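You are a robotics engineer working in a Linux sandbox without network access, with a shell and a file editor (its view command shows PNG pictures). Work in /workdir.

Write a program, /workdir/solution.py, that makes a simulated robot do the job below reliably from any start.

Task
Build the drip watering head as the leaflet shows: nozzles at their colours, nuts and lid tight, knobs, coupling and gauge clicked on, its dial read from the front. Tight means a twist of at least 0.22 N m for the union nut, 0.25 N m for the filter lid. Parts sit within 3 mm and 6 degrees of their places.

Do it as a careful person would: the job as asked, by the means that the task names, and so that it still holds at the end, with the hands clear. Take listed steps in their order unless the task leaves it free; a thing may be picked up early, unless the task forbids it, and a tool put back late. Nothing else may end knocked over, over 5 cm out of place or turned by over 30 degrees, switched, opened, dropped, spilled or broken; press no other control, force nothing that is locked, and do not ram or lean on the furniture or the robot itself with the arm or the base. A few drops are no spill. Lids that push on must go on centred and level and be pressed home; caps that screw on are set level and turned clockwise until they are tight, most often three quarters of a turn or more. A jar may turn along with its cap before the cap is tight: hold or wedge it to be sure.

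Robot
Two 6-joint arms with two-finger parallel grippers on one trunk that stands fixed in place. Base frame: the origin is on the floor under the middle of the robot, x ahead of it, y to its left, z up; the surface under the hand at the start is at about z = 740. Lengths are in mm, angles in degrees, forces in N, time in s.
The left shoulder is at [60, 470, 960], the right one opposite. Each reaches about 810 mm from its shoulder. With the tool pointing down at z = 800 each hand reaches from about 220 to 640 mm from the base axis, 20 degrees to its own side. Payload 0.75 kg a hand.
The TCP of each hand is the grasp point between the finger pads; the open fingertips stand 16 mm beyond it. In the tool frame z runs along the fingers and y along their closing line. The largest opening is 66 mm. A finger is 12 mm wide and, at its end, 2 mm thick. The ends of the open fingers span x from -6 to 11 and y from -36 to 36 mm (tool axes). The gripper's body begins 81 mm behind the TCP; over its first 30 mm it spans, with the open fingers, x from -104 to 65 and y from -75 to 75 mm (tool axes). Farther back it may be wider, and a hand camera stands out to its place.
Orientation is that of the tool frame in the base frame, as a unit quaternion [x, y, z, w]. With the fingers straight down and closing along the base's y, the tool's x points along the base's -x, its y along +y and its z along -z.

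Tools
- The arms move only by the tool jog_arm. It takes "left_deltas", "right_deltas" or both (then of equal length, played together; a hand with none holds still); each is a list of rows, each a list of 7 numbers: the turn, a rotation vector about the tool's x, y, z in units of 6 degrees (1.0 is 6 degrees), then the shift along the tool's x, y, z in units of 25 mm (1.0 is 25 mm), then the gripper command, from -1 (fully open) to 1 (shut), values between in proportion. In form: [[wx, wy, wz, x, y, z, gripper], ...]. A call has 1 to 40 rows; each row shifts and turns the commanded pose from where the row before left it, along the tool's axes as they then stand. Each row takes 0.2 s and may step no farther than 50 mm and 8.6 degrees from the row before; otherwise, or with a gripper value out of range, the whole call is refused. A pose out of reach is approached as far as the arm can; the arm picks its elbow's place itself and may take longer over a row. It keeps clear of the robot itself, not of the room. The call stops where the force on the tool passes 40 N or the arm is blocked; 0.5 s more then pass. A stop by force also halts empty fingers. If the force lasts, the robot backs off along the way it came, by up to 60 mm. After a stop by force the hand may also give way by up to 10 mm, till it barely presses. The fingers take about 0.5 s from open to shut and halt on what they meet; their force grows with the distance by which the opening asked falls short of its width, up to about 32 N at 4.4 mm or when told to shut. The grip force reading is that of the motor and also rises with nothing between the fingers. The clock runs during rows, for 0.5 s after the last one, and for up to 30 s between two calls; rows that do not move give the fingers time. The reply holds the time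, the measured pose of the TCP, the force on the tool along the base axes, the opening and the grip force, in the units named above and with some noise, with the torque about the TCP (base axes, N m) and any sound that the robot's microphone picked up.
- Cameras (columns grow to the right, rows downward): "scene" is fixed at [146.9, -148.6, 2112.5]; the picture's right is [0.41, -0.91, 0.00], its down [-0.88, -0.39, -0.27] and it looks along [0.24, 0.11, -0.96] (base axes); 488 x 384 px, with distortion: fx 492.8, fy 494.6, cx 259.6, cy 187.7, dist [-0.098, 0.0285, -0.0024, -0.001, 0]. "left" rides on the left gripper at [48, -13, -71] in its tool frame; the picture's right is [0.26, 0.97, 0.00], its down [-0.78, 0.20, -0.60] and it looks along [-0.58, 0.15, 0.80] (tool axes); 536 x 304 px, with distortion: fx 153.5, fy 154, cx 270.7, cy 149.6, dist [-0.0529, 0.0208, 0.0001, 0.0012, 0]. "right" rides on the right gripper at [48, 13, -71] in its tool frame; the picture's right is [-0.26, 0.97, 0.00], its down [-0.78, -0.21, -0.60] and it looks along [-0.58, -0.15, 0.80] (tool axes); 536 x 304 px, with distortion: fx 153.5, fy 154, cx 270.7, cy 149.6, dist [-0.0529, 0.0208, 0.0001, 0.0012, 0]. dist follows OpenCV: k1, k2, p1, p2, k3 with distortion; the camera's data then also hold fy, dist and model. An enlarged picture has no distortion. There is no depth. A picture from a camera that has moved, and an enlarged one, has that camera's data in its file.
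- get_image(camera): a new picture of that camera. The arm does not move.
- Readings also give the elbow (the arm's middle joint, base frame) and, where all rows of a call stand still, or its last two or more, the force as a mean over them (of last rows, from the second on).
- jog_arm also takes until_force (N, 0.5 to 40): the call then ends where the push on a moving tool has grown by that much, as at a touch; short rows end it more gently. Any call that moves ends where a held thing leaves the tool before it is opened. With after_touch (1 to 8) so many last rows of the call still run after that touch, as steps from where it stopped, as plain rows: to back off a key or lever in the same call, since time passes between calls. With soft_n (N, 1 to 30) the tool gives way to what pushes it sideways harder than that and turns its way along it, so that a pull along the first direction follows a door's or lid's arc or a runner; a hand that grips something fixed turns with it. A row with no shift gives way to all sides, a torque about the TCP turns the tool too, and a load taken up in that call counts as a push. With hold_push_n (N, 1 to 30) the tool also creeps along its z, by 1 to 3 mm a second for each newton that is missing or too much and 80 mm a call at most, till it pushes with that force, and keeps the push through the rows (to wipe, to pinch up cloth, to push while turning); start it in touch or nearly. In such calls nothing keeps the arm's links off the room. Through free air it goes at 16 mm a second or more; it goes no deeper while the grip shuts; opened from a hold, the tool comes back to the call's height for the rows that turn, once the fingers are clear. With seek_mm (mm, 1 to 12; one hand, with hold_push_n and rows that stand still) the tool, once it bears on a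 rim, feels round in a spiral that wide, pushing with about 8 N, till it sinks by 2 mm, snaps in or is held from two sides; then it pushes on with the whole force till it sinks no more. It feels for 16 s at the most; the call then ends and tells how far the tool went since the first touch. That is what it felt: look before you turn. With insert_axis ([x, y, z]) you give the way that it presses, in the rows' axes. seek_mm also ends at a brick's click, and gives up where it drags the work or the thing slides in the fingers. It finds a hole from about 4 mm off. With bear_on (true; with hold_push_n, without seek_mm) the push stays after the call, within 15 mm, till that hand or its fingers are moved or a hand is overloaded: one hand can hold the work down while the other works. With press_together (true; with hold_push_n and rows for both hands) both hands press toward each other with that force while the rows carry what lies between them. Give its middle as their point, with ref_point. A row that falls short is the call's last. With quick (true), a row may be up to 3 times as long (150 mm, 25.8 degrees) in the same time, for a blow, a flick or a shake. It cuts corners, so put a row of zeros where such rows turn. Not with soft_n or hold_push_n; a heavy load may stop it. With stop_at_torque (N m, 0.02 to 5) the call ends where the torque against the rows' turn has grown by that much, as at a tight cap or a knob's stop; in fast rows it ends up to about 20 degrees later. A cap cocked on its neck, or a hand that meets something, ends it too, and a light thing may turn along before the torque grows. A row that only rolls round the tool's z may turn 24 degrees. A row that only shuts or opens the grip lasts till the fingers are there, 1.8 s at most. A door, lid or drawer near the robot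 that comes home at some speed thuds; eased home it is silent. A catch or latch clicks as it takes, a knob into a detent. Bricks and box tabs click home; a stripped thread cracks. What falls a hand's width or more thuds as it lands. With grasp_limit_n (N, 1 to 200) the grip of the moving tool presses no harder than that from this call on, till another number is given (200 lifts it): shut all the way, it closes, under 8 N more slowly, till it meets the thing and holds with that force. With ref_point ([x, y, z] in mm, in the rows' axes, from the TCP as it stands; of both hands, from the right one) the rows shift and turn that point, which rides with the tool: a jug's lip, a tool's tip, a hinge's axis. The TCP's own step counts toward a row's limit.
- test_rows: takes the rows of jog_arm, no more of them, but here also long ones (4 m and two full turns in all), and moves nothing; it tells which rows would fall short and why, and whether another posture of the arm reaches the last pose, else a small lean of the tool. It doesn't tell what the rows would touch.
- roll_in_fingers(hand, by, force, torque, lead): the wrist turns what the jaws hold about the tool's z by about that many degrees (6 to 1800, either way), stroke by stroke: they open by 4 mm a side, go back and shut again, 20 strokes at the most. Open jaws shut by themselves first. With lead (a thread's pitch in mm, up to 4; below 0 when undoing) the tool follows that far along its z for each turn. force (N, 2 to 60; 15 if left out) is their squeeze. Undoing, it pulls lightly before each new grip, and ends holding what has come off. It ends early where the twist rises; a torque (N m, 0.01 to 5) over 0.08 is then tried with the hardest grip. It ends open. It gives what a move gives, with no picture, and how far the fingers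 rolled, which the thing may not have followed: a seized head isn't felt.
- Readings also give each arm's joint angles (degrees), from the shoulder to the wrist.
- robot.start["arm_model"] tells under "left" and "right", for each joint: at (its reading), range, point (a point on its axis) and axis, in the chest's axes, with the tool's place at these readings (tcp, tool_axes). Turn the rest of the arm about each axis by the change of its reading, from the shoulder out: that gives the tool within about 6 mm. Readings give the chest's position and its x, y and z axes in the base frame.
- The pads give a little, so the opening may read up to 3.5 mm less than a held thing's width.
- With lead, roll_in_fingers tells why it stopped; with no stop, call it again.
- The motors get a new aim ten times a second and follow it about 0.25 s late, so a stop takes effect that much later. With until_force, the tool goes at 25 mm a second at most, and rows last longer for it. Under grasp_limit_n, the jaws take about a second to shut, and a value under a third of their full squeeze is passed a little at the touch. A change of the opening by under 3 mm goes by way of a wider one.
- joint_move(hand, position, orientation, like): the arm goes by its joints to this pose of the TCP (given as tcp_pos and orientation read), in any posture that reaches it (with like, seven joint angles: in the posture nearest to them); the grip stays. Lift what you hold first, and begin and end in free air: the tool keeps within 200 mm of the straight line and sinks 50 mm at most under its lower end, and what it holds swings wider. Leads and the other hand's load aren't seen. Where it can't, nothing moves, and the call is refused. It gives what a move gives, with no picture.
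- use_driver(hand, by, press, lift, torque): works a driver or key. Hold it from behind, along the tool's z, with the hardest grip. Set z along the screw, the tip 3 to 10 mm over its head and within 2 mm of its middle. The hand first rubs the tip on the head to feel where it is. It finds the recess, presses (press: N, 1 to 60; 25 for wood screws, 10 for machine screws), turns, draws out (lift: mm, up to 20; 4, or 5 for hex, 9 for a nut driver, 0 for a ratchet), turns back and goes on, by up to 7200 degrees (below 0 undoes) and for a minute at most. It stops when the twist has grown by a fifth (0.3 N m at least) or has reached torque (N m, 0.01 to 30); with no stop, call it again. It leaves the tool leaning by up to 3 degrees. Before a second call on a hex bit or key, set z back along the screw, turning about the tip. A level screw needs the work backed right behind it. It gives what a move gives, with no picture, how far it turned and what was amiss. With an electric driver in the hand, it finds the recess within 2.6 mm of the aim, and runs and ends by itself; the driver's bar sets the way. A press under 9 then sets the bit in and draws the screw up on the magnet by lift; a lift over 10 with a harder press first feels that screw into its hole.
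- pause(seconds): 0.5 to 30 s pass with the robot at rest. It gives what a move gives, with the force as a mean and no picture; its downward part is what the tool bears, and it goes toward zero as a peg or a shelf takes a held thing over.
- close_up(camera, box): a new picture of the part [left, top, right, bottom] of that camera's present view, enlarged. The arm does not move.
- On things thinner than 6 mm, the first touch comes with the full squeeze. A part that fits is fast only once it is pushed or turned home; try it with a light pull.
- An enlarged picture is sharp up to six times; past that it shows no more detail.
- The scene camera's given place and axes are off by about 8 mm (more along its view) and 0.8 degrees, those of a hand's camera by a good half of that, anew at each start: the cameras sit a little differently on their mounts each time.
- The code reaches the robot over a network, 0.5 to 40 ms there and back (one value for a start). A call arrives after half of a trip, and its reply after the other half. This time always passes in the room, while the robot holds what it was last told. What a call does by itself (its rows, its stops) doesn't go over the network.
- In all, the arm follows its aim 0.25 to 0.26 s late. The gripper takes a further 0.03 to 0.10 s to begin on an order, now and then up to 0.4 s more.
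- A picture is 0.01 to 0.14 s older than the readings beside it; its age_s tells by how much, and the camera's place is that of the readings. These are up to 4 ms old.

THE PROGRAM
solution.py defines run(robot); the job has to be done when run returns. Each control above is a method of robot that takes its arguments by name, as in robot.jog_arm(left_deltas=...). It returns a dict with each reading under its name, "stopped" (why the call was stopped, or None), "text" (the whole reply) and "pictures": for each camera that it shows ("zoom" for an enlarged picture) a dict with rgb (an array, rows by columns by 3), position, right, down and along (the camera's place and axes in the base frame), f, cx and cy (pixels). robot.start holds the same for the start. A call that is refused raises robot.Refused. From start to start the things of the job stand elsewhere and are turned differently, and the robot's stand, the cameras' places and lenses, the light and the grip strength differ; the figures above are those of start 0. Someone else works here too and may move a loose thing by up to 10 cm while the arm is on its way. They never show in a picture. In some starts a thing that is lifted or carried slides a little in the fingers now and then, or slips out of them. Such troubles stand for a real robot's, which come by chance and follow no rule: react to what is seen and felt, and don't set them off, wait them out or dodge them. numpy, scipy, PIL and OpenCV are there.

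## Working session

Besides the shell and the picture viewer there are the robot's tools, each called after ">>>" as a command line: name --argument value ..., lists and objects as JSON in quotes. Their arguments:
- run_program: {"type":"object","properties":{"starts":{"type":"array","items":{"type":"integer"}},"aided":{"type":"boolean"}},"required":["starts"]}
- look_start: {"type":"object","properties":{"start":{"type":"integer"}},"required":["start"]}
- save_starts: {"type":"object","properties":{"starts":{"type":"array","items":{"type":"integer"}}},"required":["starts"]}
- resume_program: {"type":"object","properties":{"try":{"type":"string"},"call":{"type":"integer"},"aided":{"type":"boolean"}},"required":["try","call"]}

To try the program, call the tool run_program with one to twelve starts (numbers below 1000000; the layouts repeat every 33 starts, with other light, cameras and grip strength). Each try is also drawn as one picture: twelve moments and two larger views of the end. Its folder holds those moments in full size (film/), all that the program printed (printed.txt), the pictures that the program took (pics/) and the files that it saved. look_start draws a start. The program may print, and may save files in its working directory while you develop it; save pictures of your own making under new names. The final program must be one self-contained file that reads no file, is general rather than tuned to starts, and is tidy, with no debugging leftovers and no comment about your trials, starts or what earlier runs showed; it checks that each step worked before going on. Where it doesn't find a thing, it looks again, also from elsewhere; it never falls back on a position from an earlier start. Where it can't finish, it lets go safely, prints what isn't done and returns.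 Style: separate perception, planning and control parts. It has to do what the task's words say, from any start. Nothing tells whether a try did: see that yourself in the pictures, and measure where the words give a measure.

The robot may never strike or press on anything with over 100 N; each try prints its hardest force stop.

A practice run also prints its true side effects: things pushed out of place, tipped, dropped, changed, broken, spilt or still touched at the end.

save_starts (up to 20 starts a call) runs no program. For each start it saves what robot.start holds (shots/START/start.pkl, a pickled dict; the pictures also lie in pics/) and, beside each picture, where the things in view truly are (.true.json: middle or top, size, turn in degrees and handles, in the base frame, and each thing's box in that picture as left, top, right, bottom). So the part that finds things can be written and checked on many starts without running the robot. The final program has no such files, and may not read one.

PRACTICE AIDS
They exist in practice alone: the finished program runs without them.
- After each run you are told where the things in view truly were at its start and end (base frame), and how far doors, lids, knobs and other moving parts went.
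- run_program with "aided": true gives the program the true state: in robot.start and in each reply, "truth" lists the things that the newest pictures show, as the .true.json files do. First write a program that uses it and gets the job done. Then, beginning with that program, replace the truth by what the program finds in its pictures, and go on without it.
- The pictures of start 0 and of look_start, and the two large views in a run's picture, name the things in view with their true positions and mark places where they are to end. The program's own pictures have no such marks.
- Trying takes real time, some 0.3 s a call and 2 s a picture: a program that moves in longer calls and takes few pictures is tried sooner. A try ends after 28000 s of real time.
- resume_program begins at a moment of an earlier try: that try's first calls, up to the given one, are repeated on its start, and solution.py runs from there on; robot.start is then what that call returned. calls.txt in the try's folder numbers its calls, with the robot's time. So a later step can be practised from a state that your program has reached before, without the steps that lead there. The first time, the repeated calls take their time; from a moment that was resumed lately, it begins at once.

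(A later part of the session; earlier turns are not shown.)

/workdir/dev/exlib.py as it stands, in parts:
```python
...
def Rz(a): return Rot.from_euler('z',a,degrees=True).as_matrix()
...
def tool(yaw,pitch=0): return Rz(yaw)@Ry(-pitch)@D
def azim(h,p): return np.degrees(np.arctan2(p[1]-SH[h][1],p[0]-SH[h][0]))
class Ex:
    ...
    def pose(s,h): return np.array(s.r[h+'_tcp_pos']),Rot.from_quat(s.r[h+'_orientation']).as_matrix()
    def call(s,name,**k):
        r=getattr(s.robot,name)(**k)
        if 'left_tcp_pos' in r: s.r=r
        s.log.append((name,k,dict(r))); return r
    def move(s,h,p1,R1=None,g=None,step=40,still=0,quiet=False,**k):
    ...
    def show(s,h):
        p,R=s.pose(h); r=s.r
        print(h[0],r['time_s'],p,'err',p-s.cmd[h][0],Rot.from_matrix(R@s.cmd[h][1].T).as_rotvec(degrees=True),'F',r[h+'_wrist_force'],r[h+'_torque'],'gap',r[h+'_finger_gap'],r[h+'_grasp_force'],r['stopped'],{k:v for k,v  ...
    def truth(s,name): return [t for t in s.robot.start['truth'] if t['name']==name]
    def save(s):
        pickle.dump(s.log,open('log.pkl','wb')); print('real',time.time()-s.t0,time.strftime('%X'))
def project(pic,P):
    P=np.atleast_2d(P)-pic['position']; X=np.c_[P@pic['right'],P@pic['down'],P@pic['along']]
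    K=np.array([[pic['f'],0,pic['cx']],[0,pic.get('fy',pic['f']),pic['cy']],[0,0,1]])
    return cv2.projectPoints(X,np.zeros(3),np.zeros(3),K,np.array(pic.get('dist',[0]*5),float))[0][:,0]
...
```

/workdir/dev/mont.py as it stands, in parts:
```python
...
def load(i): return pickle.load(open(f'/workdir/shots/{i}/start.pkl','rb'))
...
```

View /workdir/dev/t.png

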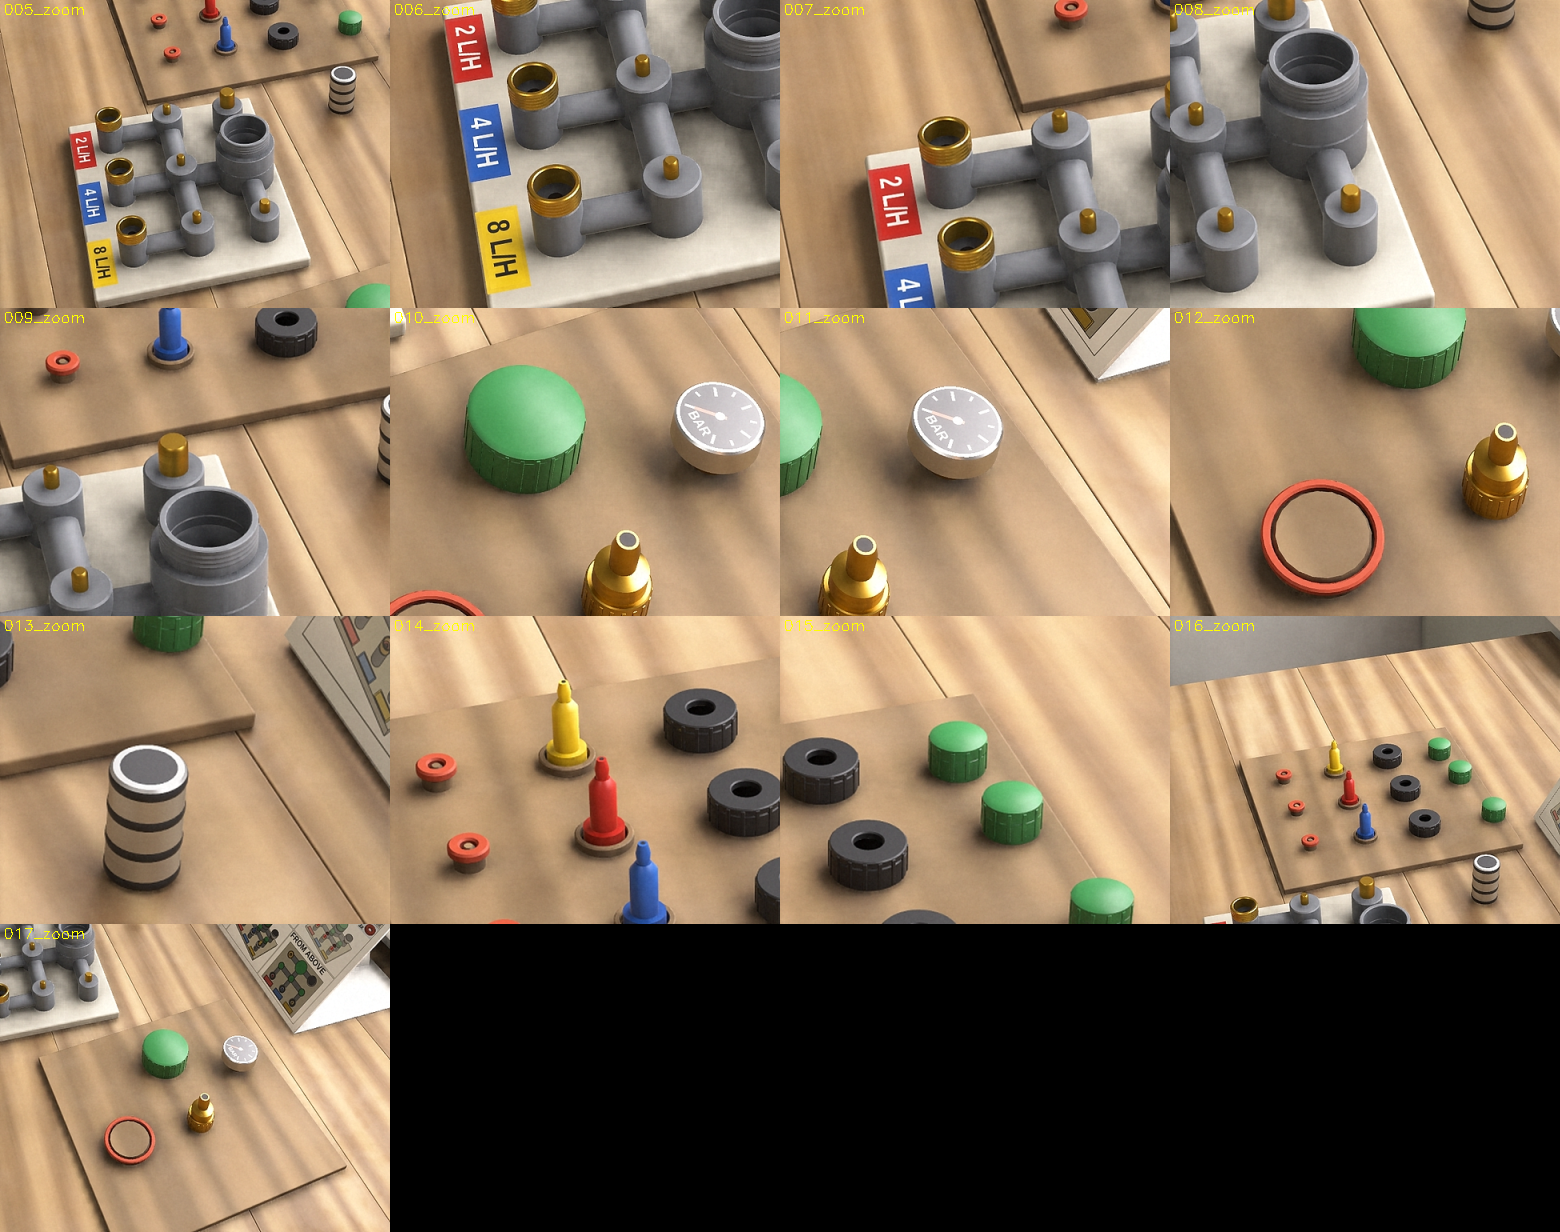

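View /workdir/dev/t2.png

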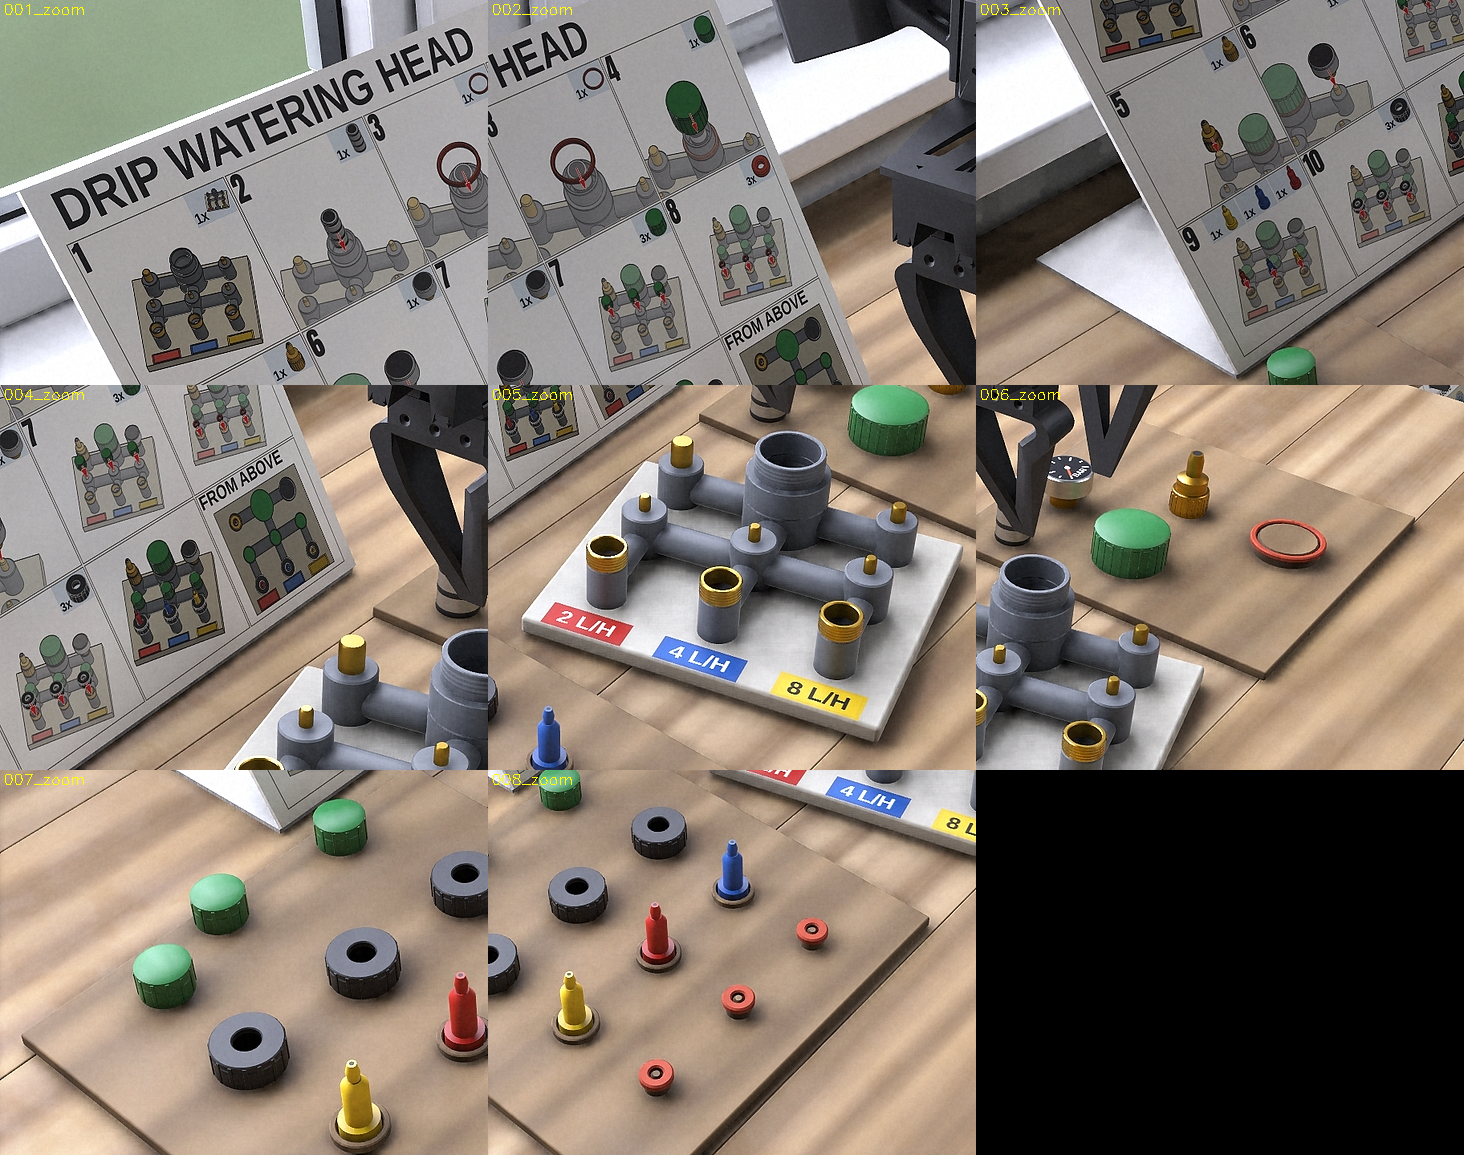

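```bash
cd /workdir; cat > dev/ex6.py <<'EOF'
def rows_to(e,h,p1,R1,n,g):
    p0,R0=e.cmd[h]; rv=Rot.from_matrix(R0.T@R1).as_rotvec(degrees=True); rows=[];R=R0
    for i in range(n):
        rows.append(list(rv/n/6)+list(R.T@(p1-p0)/n/25)+[g]); R=R@Rot.from_rotvec(rv/n,degrees=True).as_matrix()
    e.cmd[h]=(p1,R1); return rows
def both(e,tg,n,g):
    r=e.call('jog_arm',**{h+'_deltas':rows_to(e,h,*tg[h],n,g) for h in tg})
    for h in tg: e.show(h)
    if r['stopped']:
        print(r['text'][:400])
        for h in tg: e.cmd[h]=e.pose(h)
def run(robot):
    e=Ex(robot)
    t=e.truth('manifold plate')[0]; c=np.r_[t['centre'][:2],740.]
    W=lambda P: np.array(P,float)@Rz(t['yaw']).T+c
    def tr(): 
        r=e.call('get_image',camera='scene'); print([(t['centre'],t['yaw'],t['tilt']) for t in r['truth'] if t['name']=='manifold plate'])
    e.move('right',[300,-300,1000],tool(0),quiet=True);e.move('left',[300,300,1000],tool(0),quiet=True)
    G={}
    for h,x in(('left',-78),('right',78)):
        p=W([x,1.6,50]); R=tool(azim(h,p),24); G[h]=(p,R)
        e.move(h,p+[-20,0,150],R,quiet=True);e.move(h,p+[0,0,50],R,quiet=True)
        d=np.zeros(3)
        for i in range(2): d+=p+[0,0,50]-e.pose(h)[0]; e.move(h,p+[0,0,50]+d*[1,1,0],R,quiet=True)
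        p=p+d*[1,1,0]; G[h]=(p,R)
        e.move(h,p,R,step=10,still=2); e.call('close_up',camera=h,box=[170,80,370,200])
        e.move(h,p,R,g=1,still=3)
    tr()
    for i in range(4):
        both(e,{h:(e.cmd[h][0]+[-40,0,0],e.cmd[h][1]) for h in G},10,1); tr()
    for i in range(4):
        m=(e.cmd['left'][0]+e.cmd['right'][0])/2
        both(e,{h:(m+Rz(12)@(e.cmd[h][0]-m),Rz(12)@e.cmd[h][1]) for h in G},6,1); tr()
    for h in G: e.call('close_up',camera=h,box=[170,80,370,200])
    both(e,{h:e.pose(h) for h in G},2,1)
    both(e,{h:e.cmd[h] for h in G},4,-.6)
    both(e,{h:(e.cmd[h][0]+[0,0,120],e.cmd[h][1]) for h in G},6,-.6); tr()
    e.save()
EOF
cat dev/exlib.py dev/ex6.py > solution.py; python3 - <<'EOF'
import json,glob
for s in range(33):
    d=json.load(open(f'shots/{s}/pics/000_scene.true.json'))['things']
    g=lambda n:[(int(t['centre'][0]),int(t['centre'][1]))+((int(t['yaw']),) if n=='manifold plate' else ()) for t in d if t['name']==n]
    print(s,g('manifold plate'),'scr',g('filter screen'),'lid',g('filter lid'),'knob',g('valve knob'))
EOF
```

```text
0 [(572, 48, -92)] scr [(617, -327)] lid [(534, -168)] knob [(643, 400), (643, 330), (655, 245)]
1 [(435, 94, 166)] scr [(650, -81)] lid [(578, -125)] knob [(693, 450), (693, 380), (693, 310)]
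2 [(541, 46, -97)] scr [(580, -333)] lid [(534, -171)] knob [(643, 400), (643, 330), (643, 260)]
3 [(506, 44, -96)] scr [(408, -143)] lid [(545, -170)] knob [(643, 400), (643, 330), (661, 251)]
4 [(532, -44, -89)] scr [(429, -425)] lid [(502, -262)] knob [(643, 300), (643, 230), (633, 179)]
5 [(563, 39, -89)] scr [(308, -200)] lid [(545, -170)] knob [(643, 400), (643, 330), (643, 260)]
6 [(536, 41, -86)] scr [(334, 84)] lid [(503, -227)] knob [(634, 385), (643, 330), (643, 260)]
7 [(510, 101, -166)] scr [(624, -86)] lid [(537, -119)] knob [(643, 450), (662, 399), (658, 317)]
8 [(548, -61, -86)] scr [(688, -377)] lid [(529, -275)] knob [(643, 300), (643, 230), (643, 160)]
9 [(533, -52, -91)] scr [(564, -212)] lid [(544, -271)] knob [(643, 300), (643, 230), (625, 171)]
10 [(513, -6, -95)] scr [(287, -171)] lid [(595, -220)] knob [(694, 362), (693, 280), (693, 220)]
11 [(394, 100, -94)] scr [(599, 183)] lid [(514, -114)] knob [(643, 453), (650, 395), (660, 308)]
12 [(395, -32, 179)] scr [(469, -405)] lid [(545, -220)] knob [(643, 350), (643, 280), (643, 210)]
13 [(545, 100, -86)] scr [(652, -59)] lid [(536, -121)] knob [(643, 450), (659, 393), (662, 297)]
14 [(485, 40, -165)] scr [(445, -147)] lid [(523, -209)] knob [(645, 389), (632, 333), (643, 249)]
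15 [(487, 90, -2)] scr [(332, -119)] lid [(545, -120)] knob [(630, 457), (636, 394), (643, 310)]
16 [(518, 40, 13)] scr [(349, -183)] lid [(534, -171)] knob [(643, 400), (643, 330), (640, 249)]
17 [(527, 96, 94)] scr [(648, -263)] lid [(594, -123)] knob [(688, 455), (688, 385), (689, 315)]
18 [(544, 56, 0)] scr [(617, -118)] lid [(535, -164)] knob [(643, 400), (643, 330), (643, 260)]
19 [(406, -71, -1)] scr [(505, -212)] lid [(545, -270)] knob [(643, 300), (657, 227), (643, 160)]
20 [(533, 44, -89)] scr [(361, -187)] lid [(536, -155)] knob [(627, 386), (643, 330), (643, 260)]
21 [(541, 49, -87)] scr [(389, -123)] lid [(526, -164)] knob [(643, 400), (659, 321), (643, 260)]
22 [(492, -47, -168)] scr [(327, -211)] lid [(534, -257)] knob [(643, 300), (643, 230), (643, 160)]
23 [(525, 38, -86)] scr [(350, 122)] lid [(545, -170)] knob [(633, 399), (635, 329), (638, 259)]
24 [(534, 49, -87)] scr [(336, 70)] lid [(545, -170)] knob [(643, 400), (643, 330), (625, 262)]
25 [(363, 45, 98)] scr [(643, -281)] lid [(545, -170)] knob [(643, 400), (657, 332), (643, 260)]
26 [(518, 43, -87)] scr [(342, -150)] lid [(545, -170)] knob [(643, 400), (655, 331), (643, 260)]
27 [(542, 46, -90)] scr [(562, -333)] lid [(509, -166)] knob [(643, 400), (643, 330), (643, 260)]
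28 [(536, 96, -97)] scr [(379, -7)] lid [(545, -120)] knob [(631, 441), (643, 380), (643, 310)]
29 [(400, -3, -83)] scr [(586, 37)] lid [(595, -220)] knob [(686, 369), (704, 270), (693, 210)]
30 [(556, 52, -88)] scr [(370, 40)] lid [(540, -152)] knob [(643, 400), (643, 330), (650, 278)]
31 [(449, 47, -95)] scr [(423, -349)] lid [(545, -170)] knob [(643, 400), (643, 330), (661, 246)]
32 [(491, -11, -89)] scr [(635, -337)] lid [(545, -220)] knob [(643, 350), (643, 280), (643, 210)]
```

>>> run_program --starts '[3]' --aided true

```text
start 3: the program ran to its end; ended at 44 s after 39 calls; force stops 4, the hardest at 40 N; side effects: none; picture: runs/011_start3/film.png
truly, at the start (base frame, mm): manifold plate middle [506.0, 44.0, 779.0], turned -96.0 degrees; rubber seal middle [440.0, 400.0, 757.0], turned -90.0 degrees; red nozzle middle [505.0, 330.0, 771.0], turned -90.0 degrees; rubber seal middle [440.0, 330.0, 757.0], turned -90.0 degrees; blue nozzle middle [505.0, 260.0, 771.0], turned -90.0 degrees; rubber seal middle [440.0, 260.0, 757.0], turned -90.0 degrees; yellow nozzle middle [505.0, 400.0, 771.0], turned -90.0 degrees; filter screen middle [408.0, -143.0, 772.0], turned -26.0 degrees; filter gasket middle [455.0, -260.0, 757.0], turned -90.0 degrees; union nut middle [575.0, 405.0, 756.0], turned -90.0 degrees; valve knob middle [643.0, 400.0, 758.0], turned -90.0 degrees; union nut middle [575.0, 330.0, 756.0], turned -90.0 degrees; valve knob middle [643.0, 330.0, 758.0], turned -90.0 degrees; union nut middle [575.0, 255.0, 756.0], turned -90.0 degrees; valve knob middle [661.0, 251.0, 758.0], turned 171.0 degrees; filter lid middle [545.0, -170.0, 763.0], turned -90.0 degrees
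truly, at the end (base frame, mm): manifold plate middle [403.0, 43.0, 779.0], turned -86.0 degrees; rubber seal middle [440.0, 400.0, 757.0], turned -90.0 degrees; red nozzle middle [505.0, 330.0, 771.0], turned -90.0 degrees; rubber seal middle [440.0, 330.0, 757.0], turned -90.0 degrees; blue nozzle middle [505.0, 260.0, 771.0], turned -90.0 degrees; rubber seal middle [440.0, 260.0, 757.0], turned -90.0 degrees; yellow nozzle middle [505.0, 400.0, 771.0], turned -90.0 degrees; filter screen middle [408.0, -143.0, 772.0], turned -26.0 degrees; filter gasket middle [455.0, -260.0, 757.0], turned -90.0 degrees; union nut middle [575.0, 405.0, 756.0], turned -90.0 degrees; valve knob middle [643.0, 400.0, 758.0], turned -90.0 degrees; union nut middle [575.0, 330.0, 756.0], turned -90.0 degrees; valve knob middle [643.0, 330.0, 758.0], turned -90.0 degrees; union nut middle [575.0, 255.0, 756.0], turned -90.0 degrees; valve knob middle [661.0, 251.0, 758.0], turned 171.0 degrees; filter lid middle [545.0, -170.0, 763.0], turned -90.0 degrees
4  1.52  0.04] F [4.5, 4.0, 4.0] [-0.1, 0.21, 0.11] gap 0.0 25.8 stopped in row 6 (right hand): the force on the tool passed its limit at 40 N (the readings are from after the stop); the commanded pose is now the measured one {'stops so far': '3, the hardest at 40 N'}
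time_s: 35.5
left_tcp_pos: [373.1, 140.4, 798.5]
left_orientation: [-0.075, 0.971, 0.008, 0.228]
left_wrist_force: [2.2, -2.9, 0.8]
left_torque: [0.26, 0.09, 0.26]
left_finger_gap: 0.0
left_grasp_force: 22.9
left_joint angles: [56.5, 29.2, 0.0, 106.6, -39.5, 38.4, 95.5]
left_elbow: [170.2, 304.9, 1193.0]
right_tcp_pos: [397.7, -36.9, 792.8]
right_orientation: [-0.687, 0.705, 0.137, 0.107]
right_wr
[([408.0, 49.0, 779.0], -84.0, 0)]
l 36.5 [373.2 140.2 798.1] err [ 0.1 -0.2 -0.4] [-0.04  0.11 -0.36] F [2.6, -6.9, -0.9] [0.31, -0.03, 0.07] gap 0.0 23.2 None {'stops so far': '3, the hardest at 40 N'}
r 36.5 [397.7 -36.9 792.8] err [0. 0. 0.] [ 0.06 -0.07 -0.09] F [5.0, 4.3, 2.6] [-0.14, 0.31, 0.08] gap 0.0 25.0 None {'stops so far': '3, the hardest at 40 N'}
l 42.6 [372.9 141.1 797.4] err [-0.2  0.7 -1.1] [ 0.1   0.36 -0.56] F [1.1, -3.5, -0.7] [0.25, -0.02, 0.07] gap 53.0 0.0 None {'stops so far': '3, the hardest at 40 N'}
r 42.6 [387.7 -35.3 794.3] err [-10.    1.6   1.5] [-0.15  0.64  0.12] F [-3.2, -3.3, 11.0] [-0.36, 1.04, 0.39] gap 20.1 0.0 None {'stops so far': '3, the hardest at 40 N'}
l 44.0 [373.1 142.9 840.2] err [  0.    2.5 -78.3] [ 0.55  0.4  -0.46] F [2.1, -3.6, 4.5] [0.18, 0.1, 0.17] gap 53.0 0.1 stopped in row 5 (right hand): the force on the tool passed its limit at 40 N (the readings are from after the stop); the commanded pose is now the measured one {'stops so far': '4, the hardest at 40 N'}
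r 44.0 [380.3 -42.1 798.3] err [ -17.4   -5.2 -114.5] [-3.09  2.98  0.1 ] F [1.1, -0.7, 7.1] [-0.25, 0.09, 0.07] gap 24.1 0.2 stopped in row 5 (right hand): the force on the tool passed its limit at 40 N (the readings are from after the stop); the commanded pose is now the measured one {'stops so far': '4, the hardest at 40 N'}
time_s: 44.0
left_tcp_pos: [373.1, 142.9, 840.2]
left_orientation: [-0.07, 0.972, 0.012, 0.225]
left_wrist_force: [2.1, -3.6, 4.5]
left_torque: [0.18, 0.1, 0.17]
left_finger_gap: 53.0
left_grasp_force: 0.1
left_joint angles: [56.2, 23.8, 0.0, 105.7, -34.4, 43.7, 88.3]
left_elbow: [158.0, 323.9, 1211.0]
right_tcp_pos: [380.3, -42.1, 798.3]
right_orientation: [-0.687, 0.711, 0.136, 0.07]
right_wrist
[([403.0, 43.0, 779.0], -86.0, 0)]
real 62.74825429916382 12:39:35
```

```bash
cd /workdir; grep -v -E '^(left_|right_|time_s)' runs/011_start3/printed.txt | cut -c1-230
```

```text
l 9.4 [517.  119.7 796.9] err [ 2.37 -1.32  6.9 ] [-0.38 -0.25  0.03] F [0.1, 1.3, 4.0] [0.12, 0.28, 0.05] gap 66.0 0.1 None {}
l 11.2 [520.5 124.3 796.2] err [5.87 3.28 6.2 ] [-0.25 -0.27  0.53] F [-3.3, 5.6, 3.3] [-0.53, 0.19, -0.19] gap 30.3 32.8 None {}
r 17.9 [499.8 -34.2 794.5] err [-1.11  2.82  4.5 ] [ 0.21 -0.01  0.08] F [-0.2, -0.5, 3.8] [-0.28, 0.14, 0.04] gap 66.0 0.1 None {}
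r 19.5 [497.8 -31.3 794.4] err [-3.11  5.72  4.4 ] [ 0.49 -0.17  0.25] F [-4.3, -3.1, 3.0] [0.36, -0.09, 0.0] gap 30.9 33.4 None {}
[([506.0, 44.0, 779.0], -96.0, 0)]
l 22.0 [490.9 122.  796.3] err [16.27  0.98  6.3 ] [-1.35 -1.    2.22] F [19.2, -12.6, 0.0] [-0.36, 0.33, 0.08] gap 30.3 32.8 None {}
r 22.0 [472.4 -36.8 795.1] err [11.49  0.22  5.1 ] [ 0.8  -1.25 -0.3 ] F [20.0, 19.6, 0.4] [-0.09, 0.12, -0.03] gap 30.9 32.5 None {}
[([481.0, 39.0, 779.0], -94.0, 0)]
l 24.5 [452.4 122.8 796.2] err [17.77  1.78  6.2 ] [-1.6  -0.87  3.01] F [19.3, -13.5, -0.8] [-0.04, -0.02, 0.39] gap 30.6 32.9 None {}
r 24.5 [437.8 -40.4 795.6] err [16.89 -3.38  5.6 ] [ 1.13 -0.87 -1.93] F [17.7, 16.0, 0.3] [-0.18, 0.03, -0.18] gap 30.9 32.5 None {}
[([446.0, 38.0, 779.0], -92.0, 0)]
l 27.1 [415.9 125.  796. ] err [21.27  3.98  6.  ] [-1.51 -1.04  2.9 ] F [21.4, -14.5, 0.6] [-0.02, 0.28, 0.25] gap 30.6 32.7 None {}
r 27.1 [401.3 -44.4 794.8] err [20.39 -7.38  4.8 ] [ 0.65 -0.85 -1.52] F [13.1, 8.0, 0.0] [0.14, -0.12, -0.04] gap 29.9 28.4 None {}
[([413.0, 38.0, 779.0], -91.0, 0)]
l 28.4 [409.5 127.8 796. ] err [54.87  6.78  6.  ] [-1.54 -0.95  3.77] F [-5.9, 5.3, -0.5] [-0.14, -0.36, -0.01] gap 30.6 32.5 stopped in row 4 (right hand): the held thing left the tool; the commanded pose is now the measured one
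r 28.4 [384.  -46.4 790.7] err [43.09 -9.38  0.7 ] [-0.39  0.13 -1.55] F [-4.3, -6.1, -0.9] [0.31, -0.13, 0.0] gap 0.0 26.0 stopped in row 4 (right hand): the held thing left the tool; the commanded pose is now the measured one {}
right
[([409.0, 41.0, 779.0], -89.0, 0)]
l 30.2 [406.4 131.  796.7] err [15.29  2.45  0.7 ] [-0.05 -1.11 -0.95] F [17.7, -12.0, -7.8] [-0.38, -0.23, -0.29] gap 30.6 32.8 None {}
r 30.2 [388.1 -42.5 790.5] err [-14.29   4.65  -0.2 ] [-0.35  0.47  1.45] F [-15.5, -12.6, 6.3] [0.16, -0.28, 0.04] gap 0.0 25.5 None {}
[([408.0, 42.0, 779.0], -88.0, 0)]
l 32.1 [394.9 137.2 797.5] err [21.93 11.74  1.5 ] [-0.32 -0.92  0.85] F [-3.8, 0.1, 6.1] [0.43, -0.05, 0.29] gap 29.9 32.6 stopped in row 6 (right hand): the force on the tool passed its limit at 40 N (the readings are from after
r 32.1 [394.6 -38.1 789.9] err [-25.93   5.96  -0.8 ] [-1.2   1.28  1.62] F [-3.9, -3.8, 1.1] [0.14, -0.3, 0.0] gap 0.0 26.2 stopped in row 6 (right hand): the force on the tool passed its limit at 40 N (the readings are from afte
[([407.0, 49.0, 779.0], -84.0, 0)]
l 33.6 [382.5 138.4 795.1] err [ 5.83  3.08 -2.4 ] [-0.09  0.82 -6.24] F [-0.2, 0.6, -0.7] [-0.03, -0.07, -0.07] gap 0.0 23.7 stopped in row 6 (left hand): the force on the tool passed its limit at 40 N (the readings are from afte
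r 33.6 [395.7 -36.4 791.7] err [-17.13  -0.18   1.8 ] [-0.39  0.69 -3.85] F [5.0, 2.5, 4.5] [-0.1, 0.2, 0.05] gap 0.0 25.9 stopped in row 6 (left hand): the force on the tool passed its limit at 40 N (the readings are from after t
[([408.0, 49.0, 779.0], -84.0, 0)]
l 35.5 [373.1 140.4 798.5] err [8.63 5.28 3.4 ] [-0.04 -0.54 -0.37] F [2.2, -2.9, 0.8] [0.26, 0.09, 0.26] gap 0.0 22.9 stopped in row 6 (right hand): the force on the tool passed its limit at 40 N (the readings are from after the 
r 35.5 [397.7 -36.9 792.8] err [-16.03  -3.78   1.1 ] [-1.64  1.52  0.04] F [4.5, 4.0, 4.0] [-0.1, 0.21, 0.11] gap 0.0 25.8 stopped in row 6 (right hand): the force on the tool passed its limit at 40 N (the readings are from after
[([408.0, 49.0, 779.0], -84.0, 0)]
l 36.5 [373.2 140.2 798.1] err [ 0.1 -0.2 -0.4] [-0.04  0.11 -0.36] F [2.6, -6.9, -0.9] [0.31, -0.03, 0.07] gap 0.0 23.2 None {'stops so far': '3, the hardest at 40 N'}
r 36.5 [397.7 -36.9 792.8] err [0. 0. 0.] [ 0.06 -0.07 -0.09] F [5.0, 4.3, 2.6] [-0.14, 0.31, 0.08] gap 0.0 25.0 None {'stops so far': '3, the hardest at 40 N'}
l 42.6 [372.9 141.1 797.4] err [-0.2  0.7 -1.1] [ 0.1   0.36 -0.56] F [1.1, -3.5, -0.7] [0.25, -0.02, 0.07] gap 53.0 0.0 None {'stops so far': '3, the hardest at 40 N'}
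r 42.6 [387.7 -35.3 794.3] err [-10.    1.6   1.5] [-0.15  0.64  0.12] F [-3.2, -3.3, 11.0] [-0.36, 1.04, 0.39] gap 20.1 0.0 None {'stops so far': '3, the hardest at 40 N'}
l 44.0 [373.1 142.9 840.2] err [  0.    2.5 -78.3] [ 0.55  0.4  -0.46] F [2.1, -3.6, 4.5] [0.18, 0.1, 0.17] gap 53.0 0.1 stopped in row 5 (right hand): the force on the tool passed its limit at 40 N (the readings are from after th
r 44.0 [380.3 -42.1 798.3] err [ -17.4   -5.2 -114.5] [-3.09  2.98  0.1 ] F [1.1, -0.7, 7.1] [-0.25, 0.09, 0.07] gap 24.1 0.2 stopped in row 5 (right hand): the force on the tool passed its limit at 40 N (the readings are from aft
[([403.0, 43.0, 779.0], -86.0, 0)]
real 62.74825429916382 12:39:35
```

View /workdir/runs/011_start3/film.png

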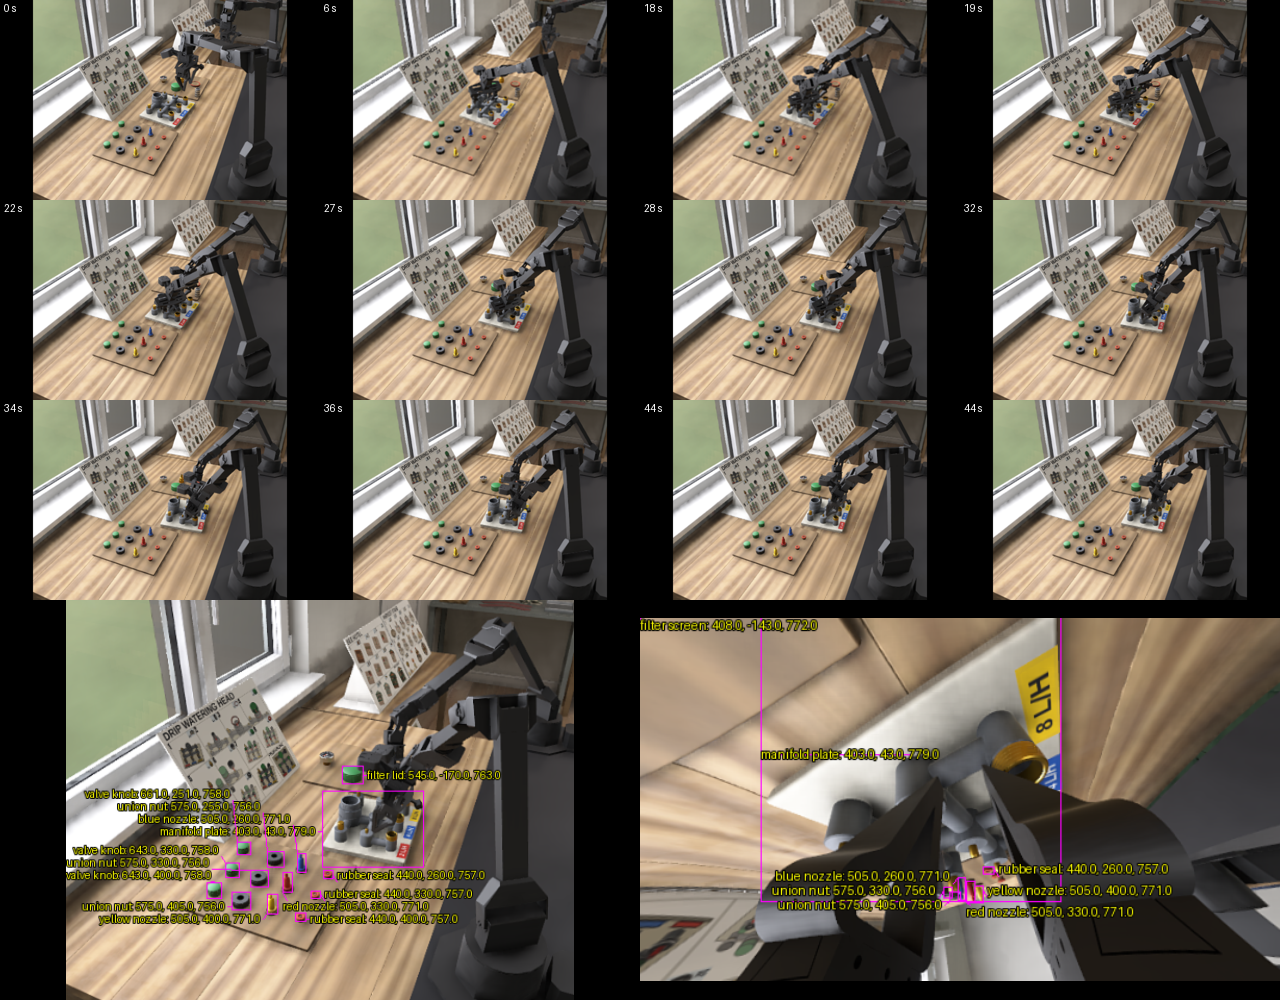

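```bash
cd /workdir
cat > dev/rect.py <<'EOF'
import sys;sys.path.insert(0,'dev')
from exlib import *
ims=[]
for s in map(int,sys.argv[1:]):
    st=pickle.load(open(f'shots/{s}/start.pkl','rb')); pic=st['pictures']['scene']
    k=0.45; X=np.arange(850,100,-1/k);Y=np.arange(600,-560,-1/k); xx,yy=np.meshgrid(X,Y,indexing='ij')
    u=project(pic,np.c_[xx.ravel(),yy.ravel(),np.full(xx.size,744.)]).reshape(*xx.shape,2).astype(np.float32)
    im=cv2.remap(np.ascontiguousarray(pic['rgb'][:,:,::-1]),u[...,0],u[...,1],cv2.INTER_CUBIC)
    for x in range(200,800,100):
        for y in range(-500,600,100): cv2.circle(im,(int((600-y)*k),int((850-x)*k)),1,(255,0,255) if y else (0,255,0),-1)
    cv2.putText(im,str(s),(3,14),0,.5,(0,255,255),1); ims.append(im)
cv2.imwrite('dev/t.png',np.vstack([np.hstack(ims[i:i+3]) for i in range(0,len(ims),3)]))
EOF
python3 dev/rect.py 0 1 4 7 8 10 11 12 13 17 19 25
```

```text
(no output)
```

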